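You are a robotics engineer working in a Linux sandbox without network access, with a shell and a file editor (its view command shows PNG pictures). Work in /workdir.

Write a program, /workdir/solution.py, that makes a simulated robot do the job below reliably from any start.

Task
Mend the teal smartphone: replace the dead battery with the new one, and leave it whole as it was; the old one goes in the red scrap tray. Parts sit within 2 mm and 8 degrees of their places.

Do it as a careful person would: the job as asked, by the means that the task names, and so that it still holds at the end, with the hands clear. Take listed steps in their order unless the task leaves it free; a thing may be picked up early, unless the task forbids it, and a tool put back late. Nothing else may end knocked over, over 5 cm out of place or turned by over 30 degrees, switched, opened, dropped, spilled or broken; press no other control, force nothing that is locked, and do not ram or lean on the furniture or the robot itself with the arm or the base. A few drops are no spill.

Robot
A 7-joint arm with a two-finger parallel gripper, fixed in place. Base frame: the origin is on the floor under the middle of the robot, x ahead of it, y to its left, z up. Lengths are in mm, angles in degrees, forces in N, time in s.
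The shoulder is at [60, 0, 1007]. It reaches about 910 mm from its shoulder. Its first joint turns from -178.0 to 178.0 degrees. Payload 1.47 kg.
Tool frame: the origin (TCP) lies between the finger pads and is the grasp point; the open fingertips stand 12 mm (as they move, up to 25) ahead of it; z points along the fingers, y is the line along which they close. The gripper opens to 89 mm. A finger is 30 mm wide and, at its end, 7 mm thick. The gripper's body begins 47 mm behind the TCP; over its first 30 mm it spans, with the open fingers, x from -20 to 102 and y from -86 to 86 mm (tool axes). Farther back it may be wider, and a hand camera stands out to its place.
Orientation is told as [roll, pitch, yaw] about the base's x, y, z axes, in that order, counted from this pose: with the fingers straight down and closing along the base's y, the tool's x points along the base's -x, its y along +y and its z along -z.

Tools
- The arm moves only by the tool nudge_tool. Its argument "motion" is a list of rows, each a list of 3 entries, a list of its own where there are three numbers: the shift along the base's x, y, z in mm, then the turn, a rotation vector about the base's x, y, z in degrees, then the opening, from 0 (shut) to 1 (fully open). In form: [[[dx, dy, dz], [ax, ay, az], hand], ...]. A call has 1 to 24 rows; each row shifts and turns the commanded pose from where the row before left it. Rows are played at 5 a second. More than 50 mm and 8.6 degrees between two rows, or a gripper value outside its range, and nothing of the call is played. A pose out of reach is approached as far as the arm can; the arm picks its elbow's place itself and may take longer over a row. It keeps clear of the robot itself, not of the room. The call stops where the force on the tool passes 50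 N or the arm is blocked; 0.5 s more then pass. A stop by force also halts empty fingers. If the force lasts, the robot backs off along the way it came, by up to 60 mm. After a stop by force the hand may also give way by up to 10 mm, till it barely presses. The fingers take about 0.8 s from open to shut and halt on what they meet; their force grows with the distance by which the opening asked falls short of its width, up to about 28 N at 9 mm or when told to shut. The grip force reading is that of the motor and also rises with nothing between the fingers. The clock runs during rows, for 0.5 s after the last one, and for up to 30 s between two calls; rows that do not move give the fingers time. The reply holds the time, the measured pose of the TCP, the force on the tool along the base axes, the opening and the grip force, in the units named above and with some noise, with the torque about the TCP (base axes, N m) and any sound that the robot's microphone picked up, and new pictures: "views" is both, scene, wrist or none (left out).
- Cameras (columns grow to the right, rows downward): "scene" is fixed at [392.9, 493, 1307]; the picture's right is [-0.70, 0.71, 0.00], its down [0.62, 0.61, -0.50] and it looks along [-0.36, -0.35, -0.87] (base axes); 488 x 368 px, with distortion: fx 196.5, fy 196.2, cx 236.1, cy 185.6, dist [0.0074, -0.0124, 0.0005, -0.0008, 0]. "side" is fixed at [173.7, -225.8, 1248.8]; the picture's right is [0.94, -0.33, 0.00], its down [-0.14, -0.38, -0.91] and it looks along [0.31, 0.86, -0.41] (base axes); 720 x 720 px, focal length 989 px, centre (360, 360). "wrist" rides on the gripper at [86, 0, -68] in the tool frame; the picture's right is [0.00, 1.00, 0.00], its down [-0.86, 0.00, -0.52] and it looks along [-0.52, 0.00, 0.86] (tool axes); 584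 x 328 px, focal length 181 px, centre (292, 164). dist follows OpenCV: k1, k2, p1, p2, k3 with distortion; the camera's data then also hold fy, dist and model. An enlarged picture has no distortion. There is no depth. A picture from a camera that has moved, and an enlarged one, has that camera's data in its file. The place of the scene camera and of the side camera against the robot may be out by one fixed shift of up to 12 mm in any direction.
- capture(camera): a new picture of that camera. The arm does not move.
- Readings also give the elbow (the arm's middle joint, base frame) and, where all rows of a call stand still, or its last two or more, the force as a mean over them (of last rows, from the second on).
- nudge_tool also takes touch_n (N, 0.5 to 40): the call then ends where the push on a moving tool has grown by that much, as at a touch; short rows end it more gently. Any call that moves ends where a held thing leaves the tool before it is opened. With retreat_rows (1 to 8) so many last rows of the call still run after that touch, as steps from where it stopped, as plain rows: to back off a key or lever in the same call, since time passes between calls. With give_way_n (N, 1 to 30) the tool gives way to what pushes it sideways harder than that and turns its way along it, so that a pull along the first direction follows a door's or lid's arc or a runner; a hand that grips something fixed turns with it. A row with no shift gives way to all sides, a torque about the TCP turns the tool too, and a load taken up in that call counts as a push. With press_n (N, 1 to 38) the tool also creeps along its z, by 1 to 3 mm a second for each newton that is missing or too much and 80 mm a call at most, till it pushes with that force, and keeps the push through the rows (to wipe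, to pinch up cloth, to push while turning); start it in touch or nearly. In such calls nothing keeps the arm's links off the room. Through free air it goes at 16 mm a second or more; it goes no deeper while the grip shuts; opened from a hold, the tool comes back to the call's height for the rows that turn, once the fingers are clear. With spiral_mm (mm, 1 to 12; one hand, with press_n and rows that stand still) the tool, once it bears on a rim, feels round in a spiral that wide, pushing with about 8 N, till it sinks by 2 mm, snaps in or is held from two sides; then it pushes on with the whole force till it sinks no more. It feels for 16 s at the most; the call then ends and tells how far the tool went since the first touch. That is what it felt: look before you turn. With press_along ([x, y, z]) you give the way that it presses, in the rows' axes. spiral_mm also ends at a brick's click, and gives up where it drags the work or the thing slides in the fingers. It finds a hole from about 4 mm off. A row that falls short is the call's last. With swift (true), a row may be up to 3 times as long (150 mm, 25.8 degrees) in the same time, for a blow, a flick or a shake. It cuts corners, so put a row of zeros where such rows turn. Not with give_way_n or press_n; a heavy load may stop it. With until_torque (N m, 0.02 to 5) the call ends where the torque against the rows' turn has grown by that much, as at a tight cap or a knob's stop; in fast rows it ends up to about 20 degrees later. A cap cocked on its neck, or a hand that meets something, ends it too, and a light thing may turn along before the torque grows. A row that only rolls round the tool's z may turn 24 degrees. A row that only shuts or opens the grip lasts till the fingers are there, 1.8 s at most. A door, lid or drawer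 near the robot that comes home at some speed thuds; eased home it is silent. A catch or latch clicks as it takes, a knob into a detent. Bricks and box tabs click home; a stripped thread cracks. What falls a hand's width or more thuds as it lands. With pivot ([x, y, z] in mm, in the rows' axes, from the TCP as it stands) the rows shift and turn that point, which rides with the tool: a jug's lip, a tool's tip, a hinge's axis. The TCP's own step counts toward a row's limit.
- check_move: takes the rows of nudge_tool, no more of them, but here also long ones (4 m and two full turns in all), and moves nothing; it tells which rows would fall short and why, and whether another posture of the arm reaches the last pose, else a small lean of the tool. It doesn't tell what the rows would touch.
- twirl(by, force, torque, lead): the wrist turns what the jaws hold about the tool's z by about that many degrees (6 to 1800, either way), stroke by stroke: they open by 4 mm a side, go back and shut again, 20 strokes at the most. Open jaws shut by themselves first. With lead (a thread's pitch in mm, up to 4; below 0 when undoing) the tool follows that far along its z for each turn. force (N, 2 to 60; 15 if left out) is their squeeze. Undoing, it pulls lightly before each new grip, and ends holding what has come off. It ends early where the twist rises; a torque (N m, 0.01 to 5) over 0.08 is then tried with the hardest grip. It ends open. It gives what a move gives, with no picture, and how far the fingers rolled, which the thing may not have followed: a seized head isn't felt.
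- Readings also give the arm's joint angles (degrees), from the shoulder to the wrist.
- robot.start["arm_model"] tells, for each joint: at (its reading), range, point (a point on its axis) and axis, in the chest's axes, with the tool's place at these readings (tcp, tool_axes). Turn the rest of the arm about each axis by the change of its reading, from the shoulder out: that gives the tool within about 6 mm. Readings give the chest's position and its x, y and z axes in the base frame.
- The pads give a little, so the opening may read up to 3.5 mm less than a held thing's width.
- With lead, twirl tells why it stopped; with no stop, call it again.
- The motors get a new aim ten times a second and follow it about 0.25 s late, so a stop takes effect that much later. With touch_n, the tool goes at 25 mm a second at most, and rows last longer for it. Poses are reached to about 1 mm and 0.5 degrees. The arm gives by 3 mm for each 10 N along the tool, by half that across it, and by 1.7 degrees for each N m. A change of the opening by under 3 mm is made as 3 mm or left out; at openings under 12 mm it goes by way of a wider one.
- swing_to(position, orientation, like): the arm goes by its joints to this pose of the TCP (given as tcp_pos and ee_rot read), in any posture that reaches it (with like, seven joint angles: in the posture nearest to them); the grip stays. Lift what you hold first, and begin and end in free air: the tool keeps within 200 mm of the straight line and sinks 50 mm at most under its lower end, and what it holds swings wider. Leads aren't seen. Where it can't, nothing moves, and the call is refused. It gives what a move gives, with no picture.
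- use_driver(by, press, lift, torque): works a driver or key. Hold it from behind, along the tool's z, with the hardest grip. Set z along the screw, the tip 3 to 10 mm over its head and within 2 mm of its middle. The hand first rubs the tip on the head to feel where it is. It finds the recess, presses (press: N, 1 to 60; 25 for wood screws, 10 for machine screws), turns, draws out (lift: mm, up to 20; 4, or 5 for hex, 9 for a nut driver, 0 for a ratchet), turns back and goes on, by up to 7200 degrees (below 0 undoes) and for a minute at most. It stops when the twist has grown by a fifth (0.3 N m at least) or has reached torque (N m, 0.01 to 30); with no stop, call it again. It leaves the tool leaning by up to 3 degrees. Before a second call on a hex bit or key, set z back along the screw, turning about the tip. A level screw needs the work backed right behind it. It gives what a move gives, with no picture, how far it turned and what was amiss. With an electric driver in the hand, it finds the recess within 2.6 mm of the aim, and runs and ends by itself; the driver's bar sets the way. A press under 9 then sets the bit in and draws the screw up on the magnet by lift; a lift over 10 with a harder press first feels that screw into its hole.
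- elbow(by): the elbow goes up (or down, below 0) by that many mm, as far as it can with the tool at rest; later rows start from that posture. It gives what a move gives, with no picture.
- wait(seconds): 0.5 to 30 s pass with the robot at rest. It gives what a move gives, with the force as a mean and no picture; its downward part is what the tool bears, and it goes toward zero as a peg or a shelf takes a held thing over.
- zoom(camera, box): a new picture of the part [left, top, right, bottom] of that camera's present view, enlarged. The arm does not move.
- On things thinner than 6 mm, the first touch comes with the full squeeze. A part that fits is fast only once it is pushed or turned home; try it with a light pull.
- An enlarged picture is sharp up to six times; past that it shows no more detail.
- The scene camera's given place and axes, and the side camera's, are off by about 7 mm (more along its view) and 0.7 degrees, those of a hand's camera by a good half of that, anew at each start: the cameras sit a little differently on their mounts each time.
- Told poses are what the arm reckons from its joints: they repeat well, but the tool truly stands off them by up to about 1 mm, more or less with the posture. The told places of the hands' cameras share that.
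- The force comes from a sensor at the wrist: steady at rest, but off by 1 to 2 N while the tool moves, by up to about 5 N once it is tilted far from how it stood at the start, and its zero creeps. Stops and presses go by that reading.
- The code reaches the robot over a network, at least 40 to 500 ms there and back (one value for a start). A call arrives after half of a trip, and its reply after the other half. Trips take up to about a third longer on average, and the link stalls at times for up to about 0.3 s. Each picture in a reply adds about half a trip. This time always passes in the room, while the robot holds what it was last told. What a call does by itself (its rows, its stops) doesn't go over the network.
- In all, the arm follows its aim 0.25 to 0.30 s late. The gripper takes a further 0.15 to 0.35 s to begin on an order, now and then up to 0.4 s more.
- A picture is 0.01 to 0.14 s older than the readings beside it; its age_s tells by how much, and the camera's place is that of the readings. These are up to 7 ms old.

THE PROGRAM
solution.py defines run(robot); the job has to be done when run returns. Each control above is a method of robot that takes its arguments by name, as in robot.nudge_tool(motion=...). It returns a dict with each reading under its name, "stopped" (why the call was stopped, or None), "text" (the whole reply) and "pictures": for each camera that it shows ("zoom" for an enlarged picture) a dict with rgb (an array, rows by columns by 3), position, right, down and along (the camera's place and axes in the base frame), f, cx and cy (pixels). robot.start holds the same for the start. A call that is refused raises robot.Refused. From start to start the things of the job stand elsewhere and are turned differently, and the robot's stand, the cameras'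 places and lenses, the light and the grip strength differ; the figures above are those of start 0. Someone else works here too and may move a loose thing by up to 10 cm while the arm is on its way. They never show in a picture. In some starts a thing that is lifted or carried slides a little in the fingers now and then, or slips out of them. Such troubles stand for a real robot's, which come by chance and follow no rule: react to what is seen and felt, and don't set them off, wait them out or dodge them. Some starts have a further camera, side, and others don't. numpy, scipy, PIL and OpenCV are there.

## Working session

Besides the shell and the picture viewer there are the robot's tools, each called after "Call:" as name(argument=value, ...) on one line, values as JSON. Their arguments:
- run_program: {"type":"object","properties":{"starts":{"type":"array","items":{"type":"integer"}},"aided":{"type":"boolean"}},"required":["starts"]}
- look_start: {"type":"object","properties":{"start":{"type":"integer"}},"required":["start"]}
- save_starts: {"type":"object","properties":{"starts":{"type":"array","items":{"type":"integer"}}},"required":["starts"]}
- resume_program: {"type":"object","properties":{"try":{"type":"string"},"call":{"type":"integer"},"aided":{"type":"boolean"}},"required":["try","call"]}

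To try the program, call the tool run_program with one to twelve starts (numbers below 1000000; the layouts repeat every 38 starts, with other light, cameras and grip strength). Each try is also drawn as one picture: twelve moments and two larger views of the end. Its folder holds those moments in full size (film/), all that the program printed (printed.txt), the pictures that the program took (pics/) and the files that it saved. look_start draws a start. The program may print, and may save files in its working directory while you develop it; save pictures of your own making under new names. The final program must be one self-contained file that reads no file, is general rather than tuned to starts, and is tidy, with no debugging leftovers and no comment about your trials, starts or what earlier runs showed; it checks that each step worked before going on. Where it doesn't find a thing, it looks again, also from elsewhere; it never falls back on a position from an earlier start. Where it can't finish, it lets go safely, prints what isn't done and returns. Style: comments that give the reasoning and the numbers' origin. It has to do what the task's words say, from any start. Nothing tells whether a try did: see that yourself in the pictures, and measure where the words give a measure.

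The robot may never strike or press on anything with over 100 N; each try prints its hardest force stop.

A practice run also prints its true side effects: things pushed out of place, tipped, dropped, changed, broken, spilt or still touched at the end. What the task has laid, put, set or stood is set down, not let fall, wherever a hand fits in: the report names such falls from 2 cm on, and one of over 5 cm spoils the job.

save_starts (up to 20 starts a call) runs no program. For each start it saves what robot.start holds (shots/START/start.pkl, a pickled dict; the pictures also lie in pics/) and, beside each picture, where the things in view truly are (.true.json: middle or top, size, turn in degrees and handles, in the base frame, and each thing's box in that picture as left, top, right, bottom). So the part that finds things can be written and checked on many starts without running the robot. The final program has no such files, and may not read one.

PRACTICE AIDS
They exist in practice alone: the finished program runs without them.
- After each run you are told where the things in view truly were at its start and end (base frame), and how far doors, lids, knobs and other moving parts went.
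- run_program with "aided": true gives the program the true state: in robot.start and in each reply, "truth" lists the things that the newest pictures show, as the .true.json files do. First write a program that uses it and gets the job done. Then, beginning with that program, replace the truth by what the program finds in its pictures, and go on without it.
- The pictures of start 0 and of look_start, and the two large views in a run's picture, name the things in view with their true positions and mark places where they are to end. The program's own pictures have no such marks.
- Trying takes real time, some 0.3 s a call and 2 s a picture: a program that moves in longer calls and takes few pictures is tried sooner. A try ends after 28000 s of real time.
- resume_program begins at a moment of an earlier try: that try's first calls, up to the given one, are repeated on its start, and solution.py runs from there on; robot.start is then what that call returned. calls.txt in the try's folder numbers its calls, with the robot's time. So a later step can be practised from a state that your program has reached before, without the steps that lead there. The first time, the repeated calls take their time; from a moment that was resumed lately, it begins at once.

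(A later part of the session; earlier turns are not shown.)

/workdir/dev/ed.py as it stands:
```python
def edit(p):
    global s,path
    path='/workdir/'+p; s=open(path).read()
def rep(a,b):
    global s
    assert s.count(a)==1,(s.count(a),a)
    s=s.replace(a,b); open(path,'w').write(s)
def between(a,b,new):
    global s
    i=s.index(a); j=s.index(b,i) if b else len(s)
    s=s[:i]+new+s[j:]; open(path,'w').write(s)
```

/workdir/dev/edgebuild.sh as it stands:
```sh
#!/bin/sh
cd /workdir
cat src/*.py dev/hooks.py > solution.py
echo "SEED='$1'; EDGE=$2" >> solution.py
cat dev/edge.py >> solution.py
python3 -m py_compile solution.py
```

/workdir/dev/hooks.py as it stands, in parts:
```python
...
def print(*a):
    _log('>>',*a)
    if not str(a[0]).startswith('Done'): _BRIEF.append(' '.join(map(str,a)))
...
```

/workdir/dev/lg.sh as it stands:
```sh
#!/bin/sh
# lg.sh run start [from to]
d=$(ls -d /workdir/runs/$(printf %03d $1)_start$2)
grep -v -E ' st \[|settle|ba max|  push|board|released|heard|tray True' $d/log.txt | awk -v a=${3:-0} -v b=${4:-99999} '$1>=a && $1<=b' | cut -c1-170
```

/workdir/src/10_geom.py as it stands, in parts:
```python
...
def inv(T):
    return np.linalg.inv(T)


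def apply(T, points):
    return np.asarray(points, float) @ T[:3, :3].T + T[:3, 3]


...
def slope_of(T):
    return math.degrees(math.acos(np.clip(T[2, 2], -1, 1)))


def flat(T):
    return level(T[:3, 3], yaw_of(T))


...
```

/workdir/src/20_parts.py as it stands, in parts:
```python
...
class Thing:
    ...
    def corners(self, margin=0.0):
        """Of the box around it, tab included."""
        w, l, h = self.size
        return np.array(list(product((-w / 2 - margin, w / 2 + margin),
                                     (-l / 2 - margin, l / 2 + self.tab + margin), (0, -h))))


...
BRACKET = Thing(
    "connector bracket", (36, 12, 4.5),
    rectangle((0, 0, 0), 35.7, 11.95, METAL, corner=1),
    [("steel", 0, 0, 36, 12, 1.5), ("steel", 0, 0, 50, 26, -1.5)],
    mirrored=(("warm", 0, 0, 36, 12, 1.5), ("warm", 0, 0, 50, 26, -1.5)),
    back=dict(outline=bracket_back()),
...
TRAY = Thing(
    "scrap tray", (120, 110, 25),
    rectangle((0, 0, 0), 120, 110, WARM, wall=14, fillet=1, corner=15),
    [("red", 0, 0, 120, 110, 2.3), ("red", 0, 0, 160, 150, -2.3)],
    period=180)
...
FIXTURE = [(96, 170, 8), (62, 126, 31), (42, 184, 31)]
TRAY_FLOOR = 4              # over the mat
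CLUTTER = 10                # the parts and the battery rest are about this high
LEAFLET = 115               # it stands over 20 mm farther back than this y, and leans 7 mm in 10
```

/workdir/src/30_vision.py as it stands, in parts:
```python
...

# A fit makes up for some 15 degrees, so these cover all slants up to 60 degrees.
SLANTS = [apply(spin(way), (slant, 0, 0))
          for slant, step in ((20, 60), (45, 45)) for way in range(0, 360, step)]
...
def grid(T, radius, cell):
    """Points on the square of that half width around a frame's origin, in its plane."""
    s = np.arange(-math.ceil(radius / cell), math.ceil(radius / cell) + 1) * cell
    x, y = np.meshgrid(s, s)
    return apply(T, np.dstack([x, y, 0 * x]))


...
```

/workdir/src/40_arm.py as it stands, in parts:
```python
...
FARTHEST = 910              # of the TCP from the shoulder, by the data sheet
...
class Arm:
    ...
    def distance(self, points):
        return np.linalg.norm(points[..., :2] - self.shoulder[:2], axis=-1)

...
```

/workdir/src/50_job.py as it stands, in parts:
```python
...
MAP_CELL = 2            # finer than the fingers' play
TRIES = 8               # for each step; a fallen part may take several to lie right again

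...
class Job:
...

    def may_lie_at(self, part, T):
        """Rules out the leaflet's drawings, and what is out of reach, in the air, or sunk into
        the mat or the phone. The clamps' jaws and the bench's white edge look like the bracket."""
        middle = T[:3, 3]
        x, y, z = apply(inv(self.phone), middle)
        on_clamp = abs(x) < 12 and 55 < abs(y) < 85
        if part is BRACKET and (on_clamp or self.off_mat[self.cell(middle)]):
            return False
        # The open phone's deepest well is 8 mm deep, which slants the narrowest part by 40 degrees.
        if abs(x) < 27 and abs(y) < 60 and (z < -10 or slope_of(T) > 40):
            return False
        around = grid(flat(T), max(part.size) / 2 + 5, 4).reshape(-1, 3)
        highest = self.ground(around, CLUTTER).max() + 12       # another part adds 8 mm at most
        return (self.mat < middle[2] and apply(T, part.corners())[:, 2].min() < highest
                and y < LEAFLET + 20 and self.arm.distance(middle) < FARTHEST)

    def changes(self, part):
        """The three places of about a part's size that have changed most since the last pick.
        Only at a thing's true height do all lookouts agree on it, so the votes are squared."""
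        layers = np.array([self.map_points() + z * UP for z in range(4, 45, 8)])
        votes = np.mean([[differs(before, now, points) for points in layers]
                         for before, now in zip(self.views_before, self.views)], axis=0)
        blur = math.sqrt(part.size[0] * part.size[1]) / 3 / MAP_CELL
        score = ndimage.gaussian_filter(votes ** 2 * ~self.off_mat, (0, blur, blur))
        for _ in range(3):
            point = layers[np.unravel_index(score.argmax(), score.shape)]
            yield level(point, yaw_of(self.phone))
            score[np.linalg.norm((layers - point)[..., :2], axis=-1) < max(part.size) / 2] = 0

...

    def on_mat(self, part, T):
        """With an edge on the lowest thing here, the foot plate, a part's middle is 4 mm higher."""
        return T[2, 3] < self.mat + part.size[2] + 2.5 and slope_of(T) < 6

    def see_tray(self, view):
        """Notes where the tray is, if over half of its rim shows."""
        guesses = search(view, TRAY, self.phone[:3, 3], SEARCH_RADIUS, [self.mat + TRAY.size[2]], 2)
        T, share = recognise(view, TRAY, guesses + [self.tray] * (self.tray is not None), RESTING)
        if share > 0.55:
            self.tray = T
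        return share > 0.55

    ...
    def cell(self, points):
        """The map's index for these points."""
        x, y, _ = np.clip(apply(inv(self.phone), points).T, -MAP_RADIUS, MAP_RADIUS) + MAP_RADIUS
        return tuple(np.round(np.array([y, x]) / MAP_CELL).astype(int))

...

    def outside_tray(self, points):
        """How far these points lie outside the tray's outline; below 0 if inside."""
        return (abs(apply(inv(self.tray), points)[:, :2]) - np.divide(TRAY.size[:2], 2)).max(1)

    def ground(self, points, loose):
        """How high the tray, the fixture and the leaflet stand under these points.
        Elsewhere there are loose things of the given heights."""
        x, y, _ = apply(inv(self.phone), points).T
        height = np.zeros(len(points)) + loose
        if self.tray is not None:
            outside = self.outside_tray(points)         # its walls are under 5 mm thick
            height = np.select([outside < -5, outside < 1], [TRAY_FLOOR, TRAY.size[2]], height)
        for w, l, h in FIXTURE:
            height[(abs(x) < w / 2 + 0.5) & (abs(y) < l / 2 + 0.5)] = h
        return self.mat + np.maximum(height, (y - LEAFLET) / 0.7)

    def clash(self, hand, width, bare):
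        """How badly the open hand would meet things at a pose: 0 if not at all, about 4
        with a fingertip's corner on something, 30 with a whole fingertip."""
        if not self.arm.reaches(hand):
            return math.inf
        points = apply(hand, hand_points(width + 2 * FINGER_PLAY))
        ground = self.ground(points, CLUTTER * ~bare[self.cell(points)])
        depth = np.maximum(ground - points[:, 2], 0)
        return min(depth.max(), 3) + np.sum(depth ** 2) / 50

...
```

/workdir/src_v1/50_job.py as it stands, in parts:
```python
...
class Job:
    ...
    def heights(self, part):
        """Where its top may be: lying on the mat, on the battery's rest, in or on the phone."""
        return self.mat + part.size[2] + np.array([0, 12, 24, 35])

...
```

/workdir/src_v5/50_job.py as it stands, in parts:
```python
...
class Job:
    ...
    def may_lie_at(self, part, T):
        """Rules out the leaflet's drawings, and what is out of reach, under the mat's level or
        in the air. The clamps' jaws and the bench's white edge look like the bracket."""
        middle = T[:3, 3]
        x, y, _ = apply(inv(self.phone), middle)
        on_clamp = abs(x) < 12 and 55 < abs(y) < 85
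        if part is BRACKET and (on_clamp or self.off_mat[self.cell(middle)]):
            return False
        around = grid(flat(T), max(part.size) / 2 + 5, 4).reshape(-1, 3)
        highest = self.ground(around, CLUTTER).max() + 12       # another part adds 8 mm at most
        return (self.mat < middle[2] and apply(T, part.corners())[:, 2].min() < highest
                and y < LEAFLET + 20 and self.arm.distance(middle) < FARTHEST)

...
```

```bash
cd /workdir; cat dev/edge.py; for d in runs/052_start*; do s=${d#*start}; echo "== $s"; sh dev/lg.sh 52 $s | grep -E "sight connector|drop|Not done" | head -14 | cut -c1-150; done
```

```text
# ===== practice only: drop the bracket on the phone or at its edge; stop once it is parked =====
import random
_E={'done':False}
_take=Job.take
def _t(self,part):
    _take(self,part)
    if part is BRACKET and not _E['done']:
        _E['done']=True
        rng=random.Random(str(self.robot.start['joint angles'])+SEED)
        if rng.random()<EDGE: x,y,yaw=rng.choice((-1,-1,1))*rng.uniform(26,40),rng.uniform(-30,40),rng.choice((-90,-90,-90,rng.uniform(-90,30)))
        else: x,y,yaw=rng.uniform(-20,20),rng.uniform(-20,40),rng.uniform(-90,0)
        self.carry(part,self.phone@level((x,y,0),yaw))
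        _log('DROP',_rel(self.arm.hand@self.grip).round()); _BRIEF.append(f'[drop {x:.0f} {y:.0f} {yaw:.0f}]')
        self.robot.nudge_tool(motion=[[[0,0,0],[0,0,0],min(1,(self.arm.width+8)/FULL_GAP)]]*3)
        self.arm.play([STILL]*3)
Job.take=_t
_persist=Job.persist
def _ps(self,what,*a):
    if 'battery' in what or 'refit' in what: return True
    return _persist(self,what,*a)
Job.persist=_ps
== 1
   167 #129 sight connector bracket [23.5 26.  -4.   0.5 23.   0.4] q0.76 m0.57  n 183 T[23, 26, -7] y1 t22
   233 #164 sight connector bracket [100.6  28.3 -34.4  -0.    0.  -14.9] q1.00 m0.75  n 213 T[100, 29, -37] y-15 t0
== 10
   170 #125 sight connector bracket [ 72.1  25.7 -34.4   0.   -0.   82.6] q1.00 m0.74  n 280 T[73, 25, -36] y-97 t0
== 12
   169 #127 sight connector bracket [  7.1  -2.7   3.4   0.    0.  -46.4] q0.78 m0.64  n 181 T[5, -2, -1] y-47 t0
   227 #161 sight connector bracket [ -48.  -123.5  -31.7   -0.    -0.   -30.1] q1.00 m0.75  n 211 T[-50, -123, -37] y-30 t0
   260 #179 sight connector bracket [ -48.1 -123.5  -32.     0.     0.   -30.3] q1.00 m0.75  n 209 T[-50, -123, -37] y-30 t0
   332 #222 sight connector bracket [-104.  -128.8  -29.9    1.2    7.7  -34.9] q0.75 m0.57  n 278 T[-105, -129, -34] y-35 t9
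   394 #255 sight connector bracket [ -52.  -128.7  -31.8    0.     0.   -45.7] q1.00 m0.75  n 212 T[-53, -128, -37] y-46 t0
   428 #273 sight connector bracket [ -51.9 -128.7  -31.7    0.    -0.   -45.8] q1.00 m0.75  n 211 T[-53, -128, -37] y-46 t0
   497 #311 sight connector bracket [-216.1 -144.5  -31.1    0.     0.   -45.3] q1.00 m0.75  n 206 T[-217, -144, -37] y-45 t0
   533 #331 sight connector bracket [-216.2 -144.4  -30.7    0.    -0.   -45.3] q1.00 m0.75  n 207 T[-217, -144, -37] y-45 t0
   568 #350 >> Not done: take out the connector bracket; put the dead battery in the scrap tray; fit the new battery; refit the connector bracket; ref
== 13
   199 #130 sight connector bracket none at [-29.  28. -35.] n 144 T[-65, 16, -33] y-120 t90
   246 #146 sight connector bracket [-114.7  -65.8   -4.9  -34.1  -45.7  -15.8] q0.32 m0.34  n 208 T[-65, 16, -33] y-120 t90
   266 #154 sight connector bracket none at [-2. 24. -3.] n 144 T[-65, 16, -33] y-120 t90
   293 #163 sight connector bracket none at [243.  76. -35.] n 144 T[-65, 16, -33] y-120 t90
   314 #169 sight connector bracket none at [-247.   57.  -19.] n 144 T[-65, 16, -33] y-120 t90
   337 #175 sight connector bracket none at [-226.   31.   -2.] n 144 T[-65, 16, -33] y-120 t90
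   358 #181 sight connector bracket none at [-247.   29.  -19.] n 144 T[-65, 16, -33] y-120 t90
   385 #190 sight connector bracket none at [-255.   84.  -19.] n 144 T[-65, 16, -33] y-120 t90
   408 #199 sight connector bracket [-14.2  68.  -33.2  -0.    0.    0. ] q0.25 m0.35  n 146 T[-65, 16, -33] y-120 t90
   436 #209 sight connector bracket none at [-251.   10.  -19.] n 144 T[-65, 16, -33] y-120 t90
   468 #220 sight connector bracket none at [-251. -122.  -19.] n 144 T[-65, 16, -33] y-120 t90
   501 #232 sight connector bracket none at [-251.  -37.  -19.] n 144 T[-65, 16, -33] y-120 t90
   528 #241 sight connector bracket none at [-237.  121.   -2.] n 144 T[-65, 16, -33] y-120 t90
   549 #248 sight connector bracket none at [-251. -138.  -19.] n 144 T[-65, 16, -33] y-120 t90
== 23
   223 #150 sight connector bracket [-38.9 -22.5 -25.1  -2.7  -3.2  89.7] q1.00 m0.70  n 209 T[-39, -23, -29] y-90 t0
   298 #188 sight connector bracket [-39.1 -23.1 -25.3  -0.   -0.   89.9] q1.00 m0.75  n 215 T[-39, -23, -29] y-90 t0
   367 #225 sight connector bracket [-39.  -22.5 -26.7  -0.   -0.   90. ] q0.97 m0.74  n 210 T[-39, -23, -29] y-90 t0
   438 #263 sight connector bracket [-60.2 -26.3 -33.9  -0.   -0.   81. ] q0.96 m0.95 DOWN n 214 T[-60, -26, -37] y-99 t180
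   520 #307 >> Not done: take out the connector bracket; put the dead battery in the scrap tray; fit the new battery; refit the connector bracket; ref
== 25
   218 #142 sight connector bracket [-36.8  20.1 -26.4  -4.5   3.8  82.2] q0.78 m0.73 DOWN n 360 T[-37, 20, -30] y-98 t180
   309 #183 sight connector bracket [-37.4  19.9 -26.5  -3.6   1.9  81.9] q0.79 m0.74 DOWN n 360 T[-37, 20, -30] y-98 t180
   387 #219 sight connector bracket none at [-38.  20. -27.] n 216 T[-37, 20, -30] y-98 t180
   416 #229 sight connector bracket none at [ -80. -170.  -19.] n 144 T[-37, 20, -30] y-98 t180
   439 #238 sight connector bracket none at [ 18.  62. -35.] n 144 T[-37, 20, -30] y-98 t180
   469 #248 sight connector bracket [-208.8 -115.5  -34.2  -17.9  -31.3  -10.5] q0.54 m0.46 DOWN n 264 T[-37, 20, -30] y-98 t180
   487 #254 sight connector bracket none at [ 240. -140.  -34.] n 144 T[-37, 20, -30] y-98 t180
   517 #265 sight connector bracket [-259.3   91.2   -7.8  -17.8   12.4   97.5] q0.30 m0.35  n 145 T[-37, 20, -30] y-98 t180
   540 #273 sight connector bracket none at [242. -99. -34.] n 144 T[-37, 20, -30] y-98 t180
   561 #283 sight connector bracket none at [ 33.  68. -34.] n 144 T[-37, 20, -30] y-98 t180
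   587 #293 sight connector bracket none at [-249.    2.  -18.] n 144 T[-37, 20, -30] y-98 t180
   612 #301 sight connector bracket none at [-249.  -13.  -18.] n 144 T[-37, 20, -30] y-98 t180
   637 #312 sight connector bracket none at [-254.  130.  -18.] n 144 T[-37, 20, -30] y-98 t180
   659 #319 sight connector bracket none at [-254. -101.  -18.] n 144 T[-37, 20, -30] y-98 t180
== 3
   171 #127 sight connector bracket [-38.2  16.6 -23.8 -10.4  -9.1  89.5] q0.97 m0.68  n 211 T[-37, 16, -28] y-90 t0
   233 #165 sight connector bracket [-176.9 -141.7  -32.7   -0.    -0.   -15.5] q1.00 m0.75  n 216 T[-177, -142, -36] y-15 t0
== 4
   187 #132 sight connector bracket [-69.1  -5.3 -31.   26.1  35.5 104.7] q0.93 m0.88 DOWN n 279 T[-70, -5, -34] y-71 t142
   262 #174 sight connector bracket [ -66.5 -111.9  -33.7   -0.    -0.   105.3] q1.00 m1.00 DOWN n 216 T[-67, -112, -36] y-75 t178
== 6
   182 #135 sight connector bracket [ -1.1 -22.4  -4.7  -5.  -23.7   1.6] q0.50 m0.42  n 243 T[57, -13, -34] y-95 t90
   213 #148 sight connector bracket [ -0.4 -22.7  -7.  -11.1 -28.5   1.1] q0.52 m0.43  n 235 T[57, -13, -34] y-95 t90
   243 #160 sight connector bracket [ -1.5 -22.8  -7.1  -5.6 -20.2   1.9] q0.62 m0.48  n 239 T[57, -13, -34] y-95 t90
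   264 #169 sight connector bracket none at [-14. -76. -34.] n 144 T[57, -13, -34] y-95 t90
   286 #176 sight connector bracket [-105.2  -48.6  -25.1   37.9   56.  -150.7] q0.38 m0.36  n 105 T[57, -13, -34] y-95 t90
   305 #182 sight connector bracket [-115.9    4.7  -21.4   70.1    4.8   -4.5] q0.54 m0.44  n 106 T[57, -13, -34] y-95 t90
   333 #191 sight connector bracket none at [-109.    8.  -18.] n 152 T[57, -13, -34] y-95 t90
   357 #200 sight connector bracket none at [-255. -115.  -18.] n 144 T[57, -13, -34] y-95 t90
   385 #210 sight connector bracket none at [-255.  -33.  -18.] n 144 T[57, -13, -34] y-95 t90
   415 #224 sight connector bracket [15.9 47.8  0.3 -4.5  6.1 -0.2] q0.43 m0.35 DOWN n 151 T[57, -13, -34] y-95 t90
   456 #238 sight connector bracket [-193.     5.   -18.3   68.2    0.2   -0.3] q0.70 m0.53  n 228 T[57, -13, -34] y-95 t90
   522 #272 sight connector bracket [-190.9    6.2  -12.2   71.6   -4.4    4.6] q0.50 m0.45  n 196 T[57, -13, -34] y-95 t90
   543 #280 sight connector bracket none at [-259.  -60.  -18.] n 144 T[57, -13, -34] y-95 t90
   561 #286 sight connector bracket none at [-259.   60.  -18.] n 144 T[57, -13, -34] y-95 t90
== 7
   244 #138 sight connector bracket [-68.6  -0.6 -33.8   0.   -0.   95.2] q1.00 m0.75  n 287 T[-69, 0, -38] y-85 t0
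== 8
   232 #151 sight connector bracket [-69.9 -33.2 -34.4  -0.    0.  119.1] q1.00 m0.99 DOWN n 288 T[-70, -33, -37] y-61 t180
== 9
   203 #145 sight connector bracket [ 38.   -3.1 -25.5  -0.    0.   89.8] q1.00 m0.75  n 216 T[38, -4, -29] y-90 t0
   262 #177 sight connector bracket [-96.1 -44.3 -34.7   0.   -0.   90.5] q1.00 m0.75  n 206 T[-96, -44, -37] y-90 t0
```

```bash
cd /workdir; cat > /tmp/e.py <<'EOF'
exec(open('/workdir/dev/ed.py').read())
edit('src/50_job.py')
between('    def may_lie_at(self, part, T):','    def changes(self, part):','''    def may_lie_at(self, part, T):
        """Rules out the leaflet's drawings, and what is out of reach, in the air, or sunk into
        something. The clamps' jaws and the bench's white edge look like the bracket."""
        middle = T[:3, 3]
        x, y, z = apply(inv(self.phone), middle)
        on_clamp = abs(x) < 12 and 55 < abs(y) < 85
        if part is BRACKET and (on_clamp or self.off_mat[self.cell(middle)]):
            return False
        # The open phone's deepest well is 8 mm deep, which slants the narrowest part by 40 degrees.
        on_phone = abs(x) < 27 and abs(y) < 60
        if slope_of(T) > (40 if on_phone else STEEPEST) or (on_phone and z < -10):
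            return False
        # There is room under the phone's edge, but none in the tray's wall.
        lowest = self.under(T) - 3 if abs(x) > FIXTURE[0][0] / 2 else self.mat
        around = grid(flat(T), max(part.size) / 2 + 5, 4).reshape(-1, 3)
        highest = self.ground(around, CLUTTER).max() + 12       # another part adds 8 mm at most
        return (lowest < middle[2] and apply(T, part.corners())[:, 2].min() < highest
                and y < LEAFLET + 20 and self.arm.distance(middle) < FARTHEST)

''')
between('    def on_mat(self, part, T):','    def see_tray','''    def on_mat(self, part, T):
        """With an edge on the lowest thing here, the foot plate, a part's middle is 4 mm higher.
        The bracket's height may read that much too high, but it would also slant by 13 degrees."""
        doubt = 4.5 if part is BRACKET else 2.5
        return (T[2, 3] < self.mat + part.size[2] + doubt and slope_of(T) < 6
                and self.under(T) == self.mat)

''')
rep('''    def clash(self, hand, width, bare):''','''    def under(self, T):
        """The height of what stands fixed under a frame's origin."""
        return self.ground(T[None, :3, 3], 0)[0]

    def clash(self, hand, width, bare):''')
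edit('src/30_vision.py')
rep('''# A fit makes up for some 15 degrees, so these cover all slants up to 60 degrees.
''','''# A fit makes up for some 15 degrees, so these cover all slants up to the steepest.
STEEPEST = 62
''')
EOF
python3 /tmp/e.py; grep -n "LEAFLET" src/*.py; cat dev/sl2.py | head -60
```

```text
src/20_parts.py:187:LEAFLET = 115               # it stands over 20 mm farther back than this y, and leans 7 mm in 10
src/50_job.py:240:                and y < LEAFLET + 20 and self.arm.distance(middle) < FARTHEST)
src/50_job.py:382:        return self.mat + np.maximum(height, (y - LEAFLET) / 0.7)
exec(open('/workdir/dev/off.py').read())
from multiprocessing import Pool
C=pickle.load(open('/tmp/sl.pkl','rb'))
COLOURS['warm']=(40,62,0.16,1,55)
A=replace(BRACKET,patches=plain('steel',36,12)[:0]+[(c,0,0,w,l,k) for c in ('steel','warm') for w,l,k in ((36,12,1.5),(50,26,-1.5))])
B=replace(BRACKET,patches=[(c,0,0,w,l,k) for c in ('warm',) for w,l,k in ((36,12,1.5),(50,26,-1.5))])
D=replace(BRACKET,patches=[(c,0,0,w,l,k) for c in ('steel','warm') for w,l,k in ((36,12,2.2),(42,18,-2.2))])
def one(c):
    r,s,n,d,P,t,k=c; v=View.__new__(View); v.__dict__=d; out=f'{r}/{s}/{n:<4} t{k} '
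    centre=apply(P,t+(6,-5,0)); heights=P[2,3]-39+np.array([12,24,35])
    for look in (BRACKET,A,B,D):
        g=search(v,look,centre,45,heights,1,SLANTS)[:12]
        f=[fit(v,BRACKET.edges,T@spin(turn),ANYHOW,6) for T in g for turn in (0,90)]
        def near(T):
            p=apply(P,t)-v.eye; q=T[:3,3]-v.eye
            return np.linalg.norm(np.cross(unit(p),q))<5
        good=[x for x in f if near(x[0])]; bad=[x for x in f if not near(x[0])]
        T,q=best(good)
        out+='| %2d %.2f s%2.0f dz%3.0f / %.2f '%(len(good),q,slope_of(T) if q else 0,T[2,3]-apply(P,t)[2] if q else 0,best(bad)[1])
    return out
if __name__=='__main__':
    with Pool(4) as p: print('\n'.join(p.map(one,C)))
```

```bash
cd /workdir; cat > /tmp/e.py <<'EOF'
exec(open('/workdir/dev/ed.py').read())
edit('src/50_job.py')
between('    def may_lie_at(self, part, T):','    def changes(self, part):','''    def may_lie_at(self, part, T):
        """Rules out the leaflet's drawings, and what is out of reach, in the air, or sunk into
        something. The clamps' jaws and the bench's white edge look like the bracket."""
        middle = T[:3, 3]
        x, y, z = apply(inv(self.phone), middle)
        on_clamp = abs(x) < 12 and 55 < abs(y) < 85
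        if part is BRACKET and (on_clamp or self.off_mat[self.cell(middle)]):
            return False
        lowest, steepest = self.mat, STEEPEST
        if abs(x) < 27 and abs(y) < 60:
            # The open phone's deepest well, 8 mm, slants the narrowest part by 40 degrees.
            lowest, steepest = self.top - 10, 40
        elif -TRAY_WALL < self.outside_tray(middle) < 1:
            lowest += TRAY.size[2] - 3
        around = grid(flat(T), max(part.size) / 2 + 5, 4).reshape(-1, 3)
        highest = self.ground(around, CLUTTER).max() + 12       # another part adds 8 mm at most
        return (lowest < middle[2] and apply(T, part.corners())[:, 2].min() < highest
                and slope_of(T) < steepest and y < LEAFLET + 20
                and self.arm.distance(middle) < FARTHEST)

''')
rep('''        x, y, z = apply(inv(self.phone), middle)
        on_clamp''','''        x, y, _ = apply(inv(self.phone), middle)
        on_clamp''')
rep('''                and self.under(T) == self.mat)
''','''                and self.outside_tray(T[:3, 3]) > 0)
''')
between('    def outside_tray(self, points):','    def clash(self','''    def outside_tray(self, points):
        """How far these points lie outside the tray's outline; below 0 if inside."""
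        if self.tray is None:
            return math.inf
        return (abs(apply(inv(self.tray), points)[..., :2]) - np.divide(TRAY.size[:2], 2)).max(-1)

    def ground(self, points, loose):
        """How high the tray, the fixture and the leaflet stand under these points.
        Elsewhere there are loose things of the given heights."""
        x, y, _ = apply(inv(self.phone), points).T
        outside = self.outside_tray(points)
        height = np.select([outside < -TRAY_WALL, outside < 1], [TRAY_FLOOR, TRAY.size[2]],
                           np.zeros(len(points)) + loose)
        for w, l, h in FIXTURE:
            height[(abs(x) < w / 2 + 0.5) & (abs(y) < l / 2 + 0.5)] = h
        return self.mat + np.maximum(height, (y - LEAFLET) / 0.7)

''')
edit('src/20_parts.py')
rep('''TRAY_FLOOR = 4              # over the mat
''','''TRAY_FLOOR = 4              # over the mat
TRAY_WALL = 5               # it is no thicker than this
''')
EOF
python3 /tmp/e.py; python3 - <<'EOF'
import numpy as np, math
print(np.select([math.inf<-5, math.inf<1],[4,25],np.zeros(3)+np.array([1,2,3])))
EOF
sed -n 220,245p src/50_job.py; sh dev/lg.sh 52 23 150 600 | cut -c1-140
```

```text
[1. 2. 3.]
        pairs = chain(zip(found, repeat(second)), zip(more, repeat(first)))
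        return max((borne_out(seen, other) for seen, other in pairs), key=merit, default=None)

    def may_lie_at(self, part, T):
        """Rules out the leaflet's drawings, and what is out of reach, in the air, or sunk into
        something. The clamps' jaws and the bench's white edge look like the bracket."""
        middle = T[:3, 3]
        x, y, _ = apply(inv(self.phone), middle)
        on_clamp = abs(x) < 12 and 55 < abs(y) < 85
        if part is BRACKET and (on_clamp or self.off_mat[self.cell(middle)]):
            return False
        lowest, steepest = self.mat, STEEPEST
        if abs(x) < 27 and abs(y) < 60:
            # The open phone's deepest well, 8 mm, slants the narrowest part by 40 degrees.
            lowest, steepest = self.top - 10, 40
        elif -TRAY_WALL < self.outside_tray(middle) < 1:
            lowest += TRAY.size[2] - 3
        around = grid(flat(T), max(part.size) / 2 + 5, 4).reshape(-1, 3)
        highest = self.ground(around, CLUTTER).max() + 12       # another part adds 8 mm at most
        return (lowest < middle[2] and apply(T, part.corners())[:, 2].min() < highest
                and slope_of(T) < steepest and y < LEAFLET + 20
                and self.arm.distance(middle) < FARTHEST)

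    def changes(self, part):
        """The three places of about a part's size that have changed most since the last pick.
        Only at a thing's true height do all lookouts agree on it, so the votes are squared."""
   161 #114   shut 37 36.7 [-0.14 -0.02 -0.02]
   163 #115   shut 0 36.0 [-0.73 -0.74  0.1 ]
   164 #116 picked connector bracket [-0.   -0.34  0.33  0.   -0.08 -0.23] 36.0
   169 #118 DROP [-38. -23.  10.   0.  -0. -90.]
   175 #121 >> Setback (take out the connector bracket): it slipped out of the fingers
   223 #150 sight connector bracket [-38.9 -22.5 -25.1  -2.7  -3.2  89.7] q1.00 m0.70  n 209 T[-39, -23, -29] y-90 t0
   233 #153 measure connector bracket [-38.9 -22.5 -25.1   3.2  -2.7 -90.1] q1.00 n 2 T[-39, -23, -29] y-90 t0
   233 #154 HOLD connector bracket turn 0 [ -3. -30.] cost 4.8 slope 26
   254 #165 >> Setback (take out the connector bracket): the fingers do not get down beside it
   298 #188 sight connector bracket [-39.1 -23.1 -25.3  -0.   -0.   89.9] q1.00 m0.75  n 215 T[-39, -23, -29] y-90 t0
   307 #191 measure connector bracket [-39.2 -23.  -25.3   0.   -0.  -90.3] q0.76 n 2 T[-39, -23, -29] y-90 t0
   307 #192 HOLD connector bracket turn 0 [-16.  60.] cost 5.2 slope 60
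   334 #207 >> Setback (take out the connector bracket): the fingers do not get down beside it
   367 #225 sight connector bracket [-39.  -22.5 -26.7  -0.   -0.   90. ] q0.97 m0.74  n 210 T[-39, -23, -29] y-90 t0
   378 #228 measure connector bracket [-39.1 -22.4 -26.7   0.   -0.  -90.9] q0.74 n 2 T[-39, -23, -29] y-90 t0
   378 #229 HOLD connector bracket turn 0 [-10. -15.] cost 4.5 slope 15
   389 #234 DRAG from [-48.4 -29.3  -1.9   0.1   0.1 -89.9] to [-67.7 -34.5  -1.9] F [-0.5  0.   0.3]
   392 #235 DRAG end [-68.4 -35.5  -4.4   0.1   0.1 -89.9] F [-0.4 -0.1  0.1] True
   392 #235 >> Setback (take out the connector bracket): it is hemmed in
   438 #263 sight connector bracket [-60.2 -26.3 -33.9  -0.   -0.   81. ] q0.96 m0.95 DOWN n 214 T[-60, -26, -37] y-99 t180
   448 #266 measure connector bracket [-60.7 -26.7 -34.5   0.   -0.  -99.1] q0.89 n 2 T[-60, -26, -37] y-99 t180
   448 #267 HOLD connector bracket turn 90 [-28.  60.] cost -4.0 slope 60
   448 #268 HOLD connector bracket turn 90 [-28.  60.] cost -4.0 slope 60
   477 #282 straddle [ 0.52  6.03  3.44 -0.1   0.04 -0.1 ] F [-0.4 -0.5  0.5]
   479 #283   shut 13 13.3 [-0.31 -0.23  0.33]
   480 #284   shut 0 0.0 [-0.36 -0.21  0.23]
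   482 #285   shut 21.0 20.7 [-0.37 -0.24  0.25]
   482 #285 >> Setback (take out the connector bracket): the fingers do not close on it
   503 #298 measure connector bracket [-60.5 -26.7 -34.5   0.   -0.  -99. ] q1.00 n 2 T[-60, -26, -37] y-99 t180
   503 #299 HOLD connector bracket turn 270 [14. 30.] cost 5.0 slope 30
   503 #300 HOLD connector bracket turn 270 [14. 30.] cost 5.0 slope 30
   520 #307 >> Setback (take out the connector bracket): something is in the fingers' way
   520 #307 >> Not done: take out the connector bracket; put the dead battery in the scrap tray; fit the new battery; refit the connector br
   522 #308 >> Done: stand clear
```

```bash
cd /workdir; grep -E "^ +(23[3-9]|2[45][0-9]|30[7-9]|3[12][0-9]|33[0-4]) " runs/052_start23/log.txt | cut -c1-160; grep -E "^(15[4-9]|16[0-6]|19[2-9]|20[0-8]) " runs/052_start23/joints.txt | cut -c1-100; grep calib runs/052_start23/log.txt; sh dev/lg.sh 52 25 200 400 | cut -c1-140;  sh dev/lg.sh 52 3 160 240 | cut -c1-140; sh dev/lg.sh 52 9 190 270 | cut -c1-140
```

```text
   233 #153 measure connector bracket [-38.9 -22.5 -25.1   3.2  -2.7 -90.1] q1.00 n 2 T[-39, -23, -29] y-90 t0
   233 #154 HOLD connector bracket turn 0 [ -3. -30.] cost 4.8 slope 26
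   249 #162   settle [ 0.46  0.33 -0.76 -0.18 -0.13 -0.06] F [-0.5  0.1 -0.5]
   254 #165 >> Setback (take out the connector bracket): the fingers do not get down beside it
   307 #191 measure connector bracket [-39.2 -23.  -25.3   0.   -0.  -90.3] q0.76 n 2 T[-39, -23, -29] y-90 t0
   307 #192 HOLD connector bracket turn 0 [-16.  60.] cost 5.2 slope 60
   329 #204   settle [ 0.1   0.11  0.15 -0.11  0.07  0.16] F [-0.3  0.2  0. ]
   334 #207 >> Setback (take out the connector bracket): the fingers do not get down beside it
155 nudge_tool [340.8, 395.3, 829.0] [-0.2, 29.9, -135.2] [101.3, 11.6, -37.9, 146.9, 35.1, -5.3, -1
156 nudge_tool [341.4, 395.0, 828.7] [0.1, 0.1, -134.7] [108.2, 24.6, -56.0, 122.7, 28.3, 46.5, -10.
157 nudge_tool [339.1, 391.1, 918.6] [0.0, 0.2, -135.3] [120.4, 12.9, -69.1, 119.1, 14.4, 56.9, -0.9
158 swing_to [339.0, 391.3, 919.1] [0.1, 0.3, -135.4] [88.5, 5.8, -34.8, 119.6, 3.8, 55.4, 7.1] [92.
159 swing_to [339.4, 391.1, 919.0] [0.1, 0.3, -135.4] [58.8, 4.8, -4.4, 119.5, 0.3, 55.4, 9.7] [103.
160 nudge_tool [337.8, 391.4, 829.3] [0.1, -0.1, -135.3] [58.1, 13.3, -3.5, 124.9, 1.1, 41.9, 9.2] [
161 nudge_tool [338.9, 391.0, 829.0] [-0.5, -25.9, -134.9] [54.6, 31.6, -2.3, 95.5, 4.9, 78.5, 5.3] 
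162 nudge_tool [338.8, 391.1, 784.1] [-0.2, -26.4, -135.0] [54.4, 36.2, -1.9, 96.2, 4.8, 73.9, 5.2] 
163 nudge_tool [339.5, 392.5, 779.5] [-0.2, -26.3, -135.0] [54.3, 36.9, -1.8, 95.9, 4.9, 73.4, 5.2] 
164 nudge_tool [339.4, 392.0, 779.4] [-0.2, -26.4, -135.0] [54.3, 36.8, -1.8, 96.0, 4.9, 73.4, 5.2] 
165 nudge_tool [339.2, 392.0, 780.5] [-0.2, -26.3, -135.0] [54.3, 36.7, -1.8, 96.0, 4.8, 73.5, 5.2] 
166 nudge_tool [339.7, 391.1, 829.0] [-0.7, -26.3, -134.9] [53.8, 32.1, -1.5, 94.8, 4.7, 79.2, 5.4] 
193 nudge_tool [341.9, 395.0, 828.6] [0.0, 29.8, -135.0] [66.1, 8.9, -19.5, 142.7, -61.7, -1.9, 64.7
194 nudge_tool [341.4, 395.9, 828.3] [-0.1, 0.1, -135.0] [42.9, 14.5, 12.0, 123.9, -4.3, 41.8, 12.6]
195 nudge_tool [331.1, 382.6, 918.4] [0.1, 0.1, -135.5] [41.8, 2.9, 13.1, 121.9, -1.0, 55.1, 10.9] [
196 swing_to [331.1, 382.6, 918.4] [0.1, 0.1, -135.5] [41.8, 3.0, 13.1, 121.9, -1.0, 55.2, 10.9] [10
197 swing_to [331.1, 382.6, 918.4] [0.1, 0.1, -135.5] [41.8, 3.0, 13.1, 121.9, -1.0, 55.2, 10.9] [10
198 swing_to [331.1, 382.6, 918.4] [0.1, 0.1, -135.5] [41.8, 3.0, 13.1, 121.9, -1.0, 55.2, 10.9] [10
199 swing_to [331.1, 382.6, 918.4] [0.1, 0.1, -135.5] [41.8, 3.0, 13.1, 121.9, -1.0, 55.2, 10.9] [10
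200 swing_to [331.1, 382.6, 918.4] [0.1, 0.1, -135.5] [41.8, 3.0, 13.1, 121.9, -1.0, 55.2, 10.9] [10
201 swing_to [331.1, 382.6, 918.4] [0.1, 0.1, -135.5] [41.8, 3.0, 13.1, 121.9, -1.0, 55.2, 10.9] [10
202 nudge_tool [330.3, 383.1, 828.8] [0.1, 0.0, -135.4] [42.0, 11.8, 13.0, 127.6, -4.3, 41.0, 13.4] 
203 nudge_tool [330.3, 383.0, 828.9] [0.2, 60.2, -134.9] [111.3, 42.2, -48.9, 159.4, 5.1, -61.8, 36.
204 nudge_tool [330.5, 382.9, 781.7] [0.2, 59.9, -134.9] [105.8, 53.0, -41.3, 154.9, 8.5, -67.1, 40.
205 nudge_tool [330.5, 382.8, 777.0] [0.1, 59.8, -135.0] [105.3, 54.0, -40.6, 154.4, 8.9, -67.5, 40.
206 nudge_tool [330.6, 382.8, 776.8] [0.1, 59.8, -135.0] [105.2, 54.0, -40.6, 154.4, 8.9, -67.6, 40.
207 nudge_tool [330.6, 382.6, 777.8] [0.2, 59.8, -134.9] [105.3, 53.8, -40.7, 154.5, 8.9, -67.5, 40.
208 nudge_tool [330.5, 382.8, 828.8] [0.1, 59.8, -135.0] [109.7, 40.5, -47.3, 159.4, 5.5, -61.3, 34.
    31 #21  calib [353.21 438.28 778.54   0.     0.    45.08] cam [ 2.92 -1.46 -2.31 -0.27  0.04 -0.05] (1.0, 1.0, 45, 0.92)
    31 #21  >> Done: calibrate the hand camera
   218 #142 sight connector bracket [-36.8  20.1 -26.4  -4.5   3.8  82.2] q0.78 m0.73 DOWN n 360 T[-37, 20, -30] y-98 t180
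   238 #149 measure connector bracket [-36.9  20.1 -26.4  -4.   -4.6 -95.8] q0.55 n 2 T[-37, 20, -30] y-98 t180
   238 #150 HOLD connector bracket turn 0 [-18.  60.] cost 5.5 slope 61
   257 #161 >> Setback (take out the connector bracket): the fingers do not get down beside it
   309 #183 sight connector bracket [-37.4  19.9 -26.5  -3.6   1.9  81.9] q0.79 m0.74 DOWN n 360 T[-37, 20, -30] y-98 t180
   327 #189 measure connector bracket [-37.7  20.5 -26.5  -2.   -3.7 -96.8] q0.58 n 2 T[-37, 20, -30] y-98 t180
   327 #190 HOLD connector bracket turn 0 [-10. -15.] cost 4.5 slope 14
   342 #198 >> Setback (take out the connector bracket): something is in the fingers' way
   387 #219 sight connector bracket none at [-38.  20. -27.] n 216 T[-37, 20, -30] y-98 t180
   171 #127 sight connector bracket [-38.2  16.6 -23.8 -10.4  -9.1  89.5] q0.97 m0.68  n 211 T[-37, 16, -28] y-90 t0
   181 #130 measure connector bracket [-37.8  16.1 -23.8   9.1 -10.5 -89.3] q0.68 n 2 T[-37, 16, -28] y-90 t0
   181 #131 HOLD connector bracket turn 0 [ -8. -15.] cost 4.2 slope 3
   197 #142 straddle [ 0.4   0.56 -2.24 -0.25  0.22  0.08] F [-0.4  0.  -0.1]
   199 #143   shut 37 36.8 [-0.46 -0.05 -0.19]
   200 #144   shut 0 36.0 [-0.53 -0.03 -0.04]
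   201 #145 picked connector bracket [-0.24  0.04  2.26  0.25 -0.23 -0.02] 36.0
   201 #145 spot for connector bracket [-180.  -144.   -34.5    0.     0.   -15. ]
   208 #149 STOP stopped in row 3: the held thing left the tool; the commanded pose is now the measured one
   210 #150 >> Setback (take out the connector bracket): it slipped out of the fingers
   233 #165 sight connector bracket [-176.9 -141.7  -32.7   -0.    -0.   -15.5] q1.00 m0.75  n 216 T[-177, -142, -36] y-15 t0
   203 #145 sight connector bracket [ 38.   -3.1 -25.5  -0.    0.   89.8] q1.00 m0.75  n 216 T[38, -4, -29] y-90 t0
   213 #148 measure connector bracket [ 38.2  -3.9 -25.5   0.   -0.  -90.4] q1.00 n 2 T[38, -4, -29] y-90 t0
   213 #149 HOLD connector bracket turn 0 [12.  0.] cost 4.5 slope 0
   230 #160 straddle [-0.16  0.38 -2.39 -0.   -0.2   0.18] F [ 0.2 -0.2 -0.5]
   232 #161   shut 37 37.2 [ 0.22 -0.3  -0.39]
   234 #162   shut 0 36.0 [ 0.27 -0.27 -0.33]
   235 #163 picked connector bracket [ 0.05 -0.37  2.29  0.    0.2  -0.18] 36.0
   235 #163 spot for connector bracket [-96.  -44.  -34.5  -0.   -0.  -90. ]
   262 #177 sight connector bracket [-96.1 -44.3 -34.7   0.   -0.   90.5] q1.00 m0.75  n 206 T[-96, -44, -37] y-90 t0
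```

```bash
cd /workdir; ls runs/052_start23/pics | tail -32 | tr '\n' ' '; cat dev/crop.py; grep -n "" runs/052_start23/calls.txt | sed -n 150,156p
```

```text
269_wrist.json 269_wrist.png 287_wrist.json 287_wrist.png 290_wrist.json 290_wrist.png 292_wrist.json 292_wrist.png 294_zoom.json 294_zoom.png 304_wrist.json 304_wrist.png 306_zoom.json 306_zoom.png 309_zoom.json 309_zoom.png 310_wrist.json 310_wrist.png 311_wrist.json 311_wrist.png 336_wrist.json 336_wrist.png 338_wrist.json 338_wrist.png 341_wrist.json 341_wrist.png 343_zoom.json 343_zoom.png 344_wrist.json 344_wrist.png 345_wrist.json 345_wrist.png exec(open('/workdir/dev/off.py').read())
# crop.py half r,s,n,u,v,z ...
half=float(sys.argv[1]); ims=[]
for a in sys.argv[2:]:
    r,s,n,u,v,z=map(float,a.split(',')); r,s,n=int(r),int(s),int(n)
    V=views(r,s) if (r,s) not in _V else _V[r,s]; _V[r,s]=V; k=max(k for k in V if k<=n); w=V[k]
    P=apply(phone(r,s),[(u,v,z)]); q=project(w,P)[0]; sc=w.focal/np.linalg.norm(P[0]-w.eye)
    f=200/(half*sc); M=np.array([[f,0,200-f*q[0]],[0,f,200-f*q[1]]])
    im=cv2.warpAffine(np.clip(w.rgb,0,255).astype(np.uint8),M,(400,400),flags=cv2.INTER_CUBIC); cv2.putText(im,f'{r}/{s}/{k}',(4,14),0,.5,(255,255,0)); ims.append(im)
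save(ims,3)
150:150 223.1 s zoom
151:151 229.2 s nudge_tool
152:152 233.4 s nudge_tool
153:153 233.7 s zoom
154:154 234.1 s capture
155:155 236.4 s nudge_tool
156:156 238.2 s nudge_tool
```

```bash
cd /workdir; python3 dev/crop.py 50 52,23,150,-39,-22,-27 52,23,153,-39,-22,-27 52,23,188,-39,-22,-27 52,23,191,-39,-22,-27 52,23,146,-39,-22,-27 52,25,142,-37,20,-27
```

```text
(no output)
```

View /workdir/pics/a.png

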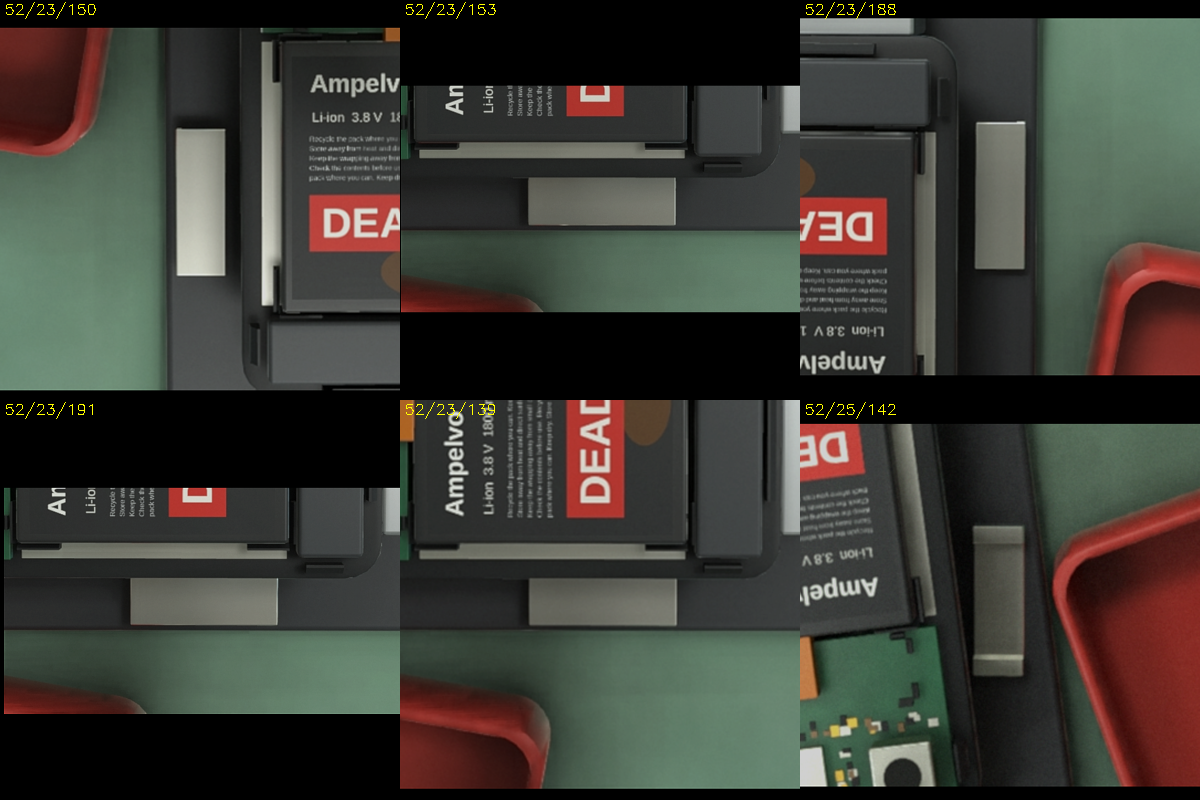

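```bash
cd /workdir; python3 - <<'EOF'
exec(open('/workdir/dev/ed.py').read())
edit('src/50_job.py')
rep('TRIES = 8               # for each step; a fallen part may take several to lie right again','TRIES = 12              # for each step; a fallen part may take many to lie right again')
EOF
sh dev/edgebuild.sh r52 0.85; grep -n "TRIES" solution.py
```

```text
803:TRIES = 12              # for each step; a fallen part may take many to lie right again
1518:        for _ in range(TRIES):
```

Call:
run_program(starts=[12,23,25,1,3,4], aided=true)

```text
start 12: the program ran to its end; ended at 243 s after 171 calls; force stops 0; side effects: none; picture: runs/053_start12/film.png
truly, at the start (base frame, mm): new battery middle [392.0, 358.0, 754.0], turned 23.0 degrees; smartphone cover middle [424.0, 509.0, 775.0], turned 45.0 degrees; red scrap tray top [272.0, 442.0, 744.0], turned 45.0 degrees; battery rest middle [394.0, 352.0, 746.0], turned 23.0 degrees; scrap tray middle [272.0, 442.0, 752.0], turned 45.0 degrees
truly, at the end (base frame, mm): new battery middle [392.0, 358.0, 754.0], turned 23.0 degrees; coil plate middle [302.0, 326.0, 743.0], turned 45.0 degrees; connector bracket middle [478.0, 389.0, 742.0], turned 15.0 degrees; smartphone cover middle [579.0, 473.0, 744.0], turned -45.0 degrees; dead battery middle [428.0, 505.0, 773.0], turned 45.0 degrees; red scrap tray top [272.0, 442.0, 744.0], turned 45.0 degrees; battery rest middle [394.0, 352.0, 746.0], turned 23.0 degrees; scrap tray middle [272.0, 442.0, 752.0], turned 45.0 degrees; smartphone leaflet middle [222.0, 690.0, 873.0], turned 49.0 degrees; polishing cloth middle [652.0, 760.0, 758.0], its own corners [[708.0, 748.0, 741.0], [695.0, 827.0, 751.0], [525.0, 755.0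, 741.0], [667.0, 699.0, 741.0]], 24% lying open
[drop 7 -3 -47] cpu 23

start 23: the program ran to its end; ended at 5250 s after 2023 calls; force stops 0; side effects: none; picture: runs/053_start23/film.png
truly, at the start (base frame, mm): new battery middle [290.0, 254.0, 754.0], turned 83.0 degrees; smartphone cover middle [353.0, 438.0, 775.0], turned 45.0 degrees; red scrap tray top [233.0, 395.0, 744.0], turned -145.0 degrees; smartphone leaflet middle [164.0, 607.0, 873.0], turned 47.0 degrees; scrap tray middle [233.0, 395.0, 752.0], turned -145.0 degrees; battery rest middle [296.0, 253.0, 746.0], turned 83.0 degrees; door lever middle [-271.0, 396.0, 1021.0], turned to -0.0 degrees (shut 0.0, open 40.0)
truly, at the end (base frame, mm): 
truly, parts that move: door lever turns from 0 (shut) to 40 (open) degrees: -0 at the start, -0 to -0 on the way, -0 at the end
[drop -38 -22 -90] | the fingers do not close on it | the fingers do not get down beside it | it is hemmed in | the fingers do not close on it | something is in the fingers' way | it is hemmed in | it is not to be seen | the fingers do not close on it | something is in the fingers' way | it is hemmed in | the arm does not reach that far | Not done: take out the connector bracket; put the dead battery in the scrap tray; fit the new battery; refit the connector bracket; refit the coil plate; refit the cover; see that the dead battery is still in the tray | the arm does not reach that far cpu 1416

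start 25: the program ran to its end; ended at 1341 s after 682 calls; force stops 0; side effects: none; picture: runs/053_start25/film.png
truly, at the start (base frame, mm): new battery middle [239.0, 408.0, 754.0], turned 31.0 degrees; smartphone cover middle [318.0, 615.0, 775.0], turned 45.0 degrees; red scrap tray top [196.0, 574.0, 744.0], turned -33.0 degrees; battery rest middle [242.0, 402.0, 746.0], turned 31.0 degrees; scrap tray middle [196.0, 574.0, 752.0], turned -33.0 degrees
truly, at the end (base frame, mm): new battery middle [239.0, 408.0, 754.0], turned 31.0 degrees; coil plate middle [451.0, 567.0, 743.0], turned 60.0 degrees; connector bracket middle [280.0, 605.0, 750.0], turned -47.0 degrees; smartphone cover middle [326.0, 477.0, 744.0], turned 45.0 degrees; dead battery middle [322.0, 611.0, 773.0], turned 45.0 degrees; red scrap tray top [196.0, 574.0, 744.0], turned -33.0 degrees; scrap tray middle [196.0, 574.0, 752.0], turned -33.0 degrees; battery rest middle [242.0, 402.0, 746.0], turned 31.0 degrees; smartphone leaflet middle [180.0, 847.0, 873.0], turned 50.0 degrees; polishing cloth middle [546.0, 866.0, 758.0], its own corners [[602.0, 854.0, 741.0], [589.0, 933.0, 751.0], [419.0, 861.0, 741.0], [561.0, 805.0, 741.0]], 24% lying open
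truly, parts that move: door lever turns from 0 (shut) to 40 (open) degrees: -0 at the start, -0 to -0 on the way, -0 at the end
[drop -33 18 -90] | the fingers do not get down beside it | the arm does not reach that far | Not done: take out the connector bracket; put the dead battery in the scrap tray; fit the new battery; refit the connector bracket; refit the coil plate; refit the cover; see that the dead battery is still in the tray cpu 262

start 1: the program ran to its end; ended at 256 s after 171 calls; force stops 0; side effects: none; picture: runs/053_start1/film.png
truly, at the start (base frame, mm): new battery middle [348.0, 428.0, 754.0], turned 60.0 degrees; smartphone cover middle [353.0, 580.0, 775.0], turned 45.0 degrees; red scrap tray top [228.0, 550.0, 744.0], turned -42.0 degrees; door lever middle [-271.0, 538.0, 1021.0], turned to -0.0 degrees (shut 0.0, open 40.0); scrap tray middle [228.0, 550.0, 752.0], turned -42.0 degrees
truly, at the end (base frame, mm): 
truly, parts that move: door lever turns from 0 (shut) to 40 (open) degrees: -0 at the start, -0 to -0 on the way, -0 at the end
[drop 38 24 -90] cpu 25

start 3: the program ran to its end; ended at 259 s after 182 calls; force stops 0; side effects: none; picture: runs/053_start3/film.png
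truly, at the start (base frame, mm): new battery middle [334.0, 414.0, 754.0], turned 34.0 degrees; smartphone cover middle [424.0, 580.0, 775.0], turned 45.0 degrees; red scrap tray top [272.0, 513.0, 744.0], turned 45.0 degrees; battery rest middle [337.0, 408.0, 746.0], turned 34.0 degrees
truly, at the end (base frame, mm): new battery middle [334.0, 414.0, 754.0], turned 34.0 degrees; coil plate middle [546.0, 510.0, 743.0], turned 75.0 degrees; connector bracket middle [376.0, 334.0, 742.0], turned 0.0 degrees; smartphone cover middle [430.0, 439.0, 744.0], turned 45.0 degrees; dead battery middle [428.0, 576.0, 773.0], turned 45.0 degrees; red scrap tray top [272.0, 513.0, 744.0], turned 45.0 degrees; battery rest middle [337.0, 408.0, 746.0], turned 34.0 degrees; scrap tray middle [272.0, 513.0, 752.0], turned 45.0 degrees
[drop -36 17 -90] cpu 25

start 4: the program ran to its end; ended at 300 s after 189 calls; force stops 0; side effects: none; picture: runs/053_start4/film.png
truly, at the start (base frame, mm): new battery middle [370.0, 330.0, 754.0], turned 76.0 degrees; smartphone cover middle [424.0, 509.0, 775.0], turned 45.0 degrees; red scrap tray top [272.0, 442.0, 744.0], turned 45.0 degrees; scrap tray middle [272.0, 442.0, 752.0], turned 45.0 degrees; smartphone leaflet middle [239.0, 681.0, 873.0], turned 40.0 degrees; battery rest middle [376.0, 328.0, 746.0], turned 76.0 degrees; door lever middle [-200.0, 467.0, 1021.0], turned to -0.0 degrees (shut 0.0, open 40.0)
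truly, at the end (base frame, mm): new battery middle [370.0, 330.0, 754.0], turned 76.0 degrees; coil plate middle [474.0, 380.0, 743.0], turned 30.0 degrees; connector bracket middle [375.0, 417.0, 742.0], turned -93.0 degrees; smartphone cover middle [579.0, 472.0, 744.0], turned -45.0 degrees; dead battery middle [428.0, 505.0, 773.0], turned 45.0 degrees; red scrap tray top [272.0, 442.0, 744.0], turned 45.0 degrees; battery rest middle [376.0, 328.0, 746.0], turned 76.0 degrees; scrap tray middle [272.0, 442.0, 752.0], turned 45.0 degrees; smartphone leaflet middle [239.0, 681.0, 873.0], turned 40.0 degrees
truly, parts that move: door lever turns from 0 (shut) to 40 (open) degrees: -0 at the start, -0 to -0 on the way, -0 at the end
[drop -33 -8 -90] cpu 29
```

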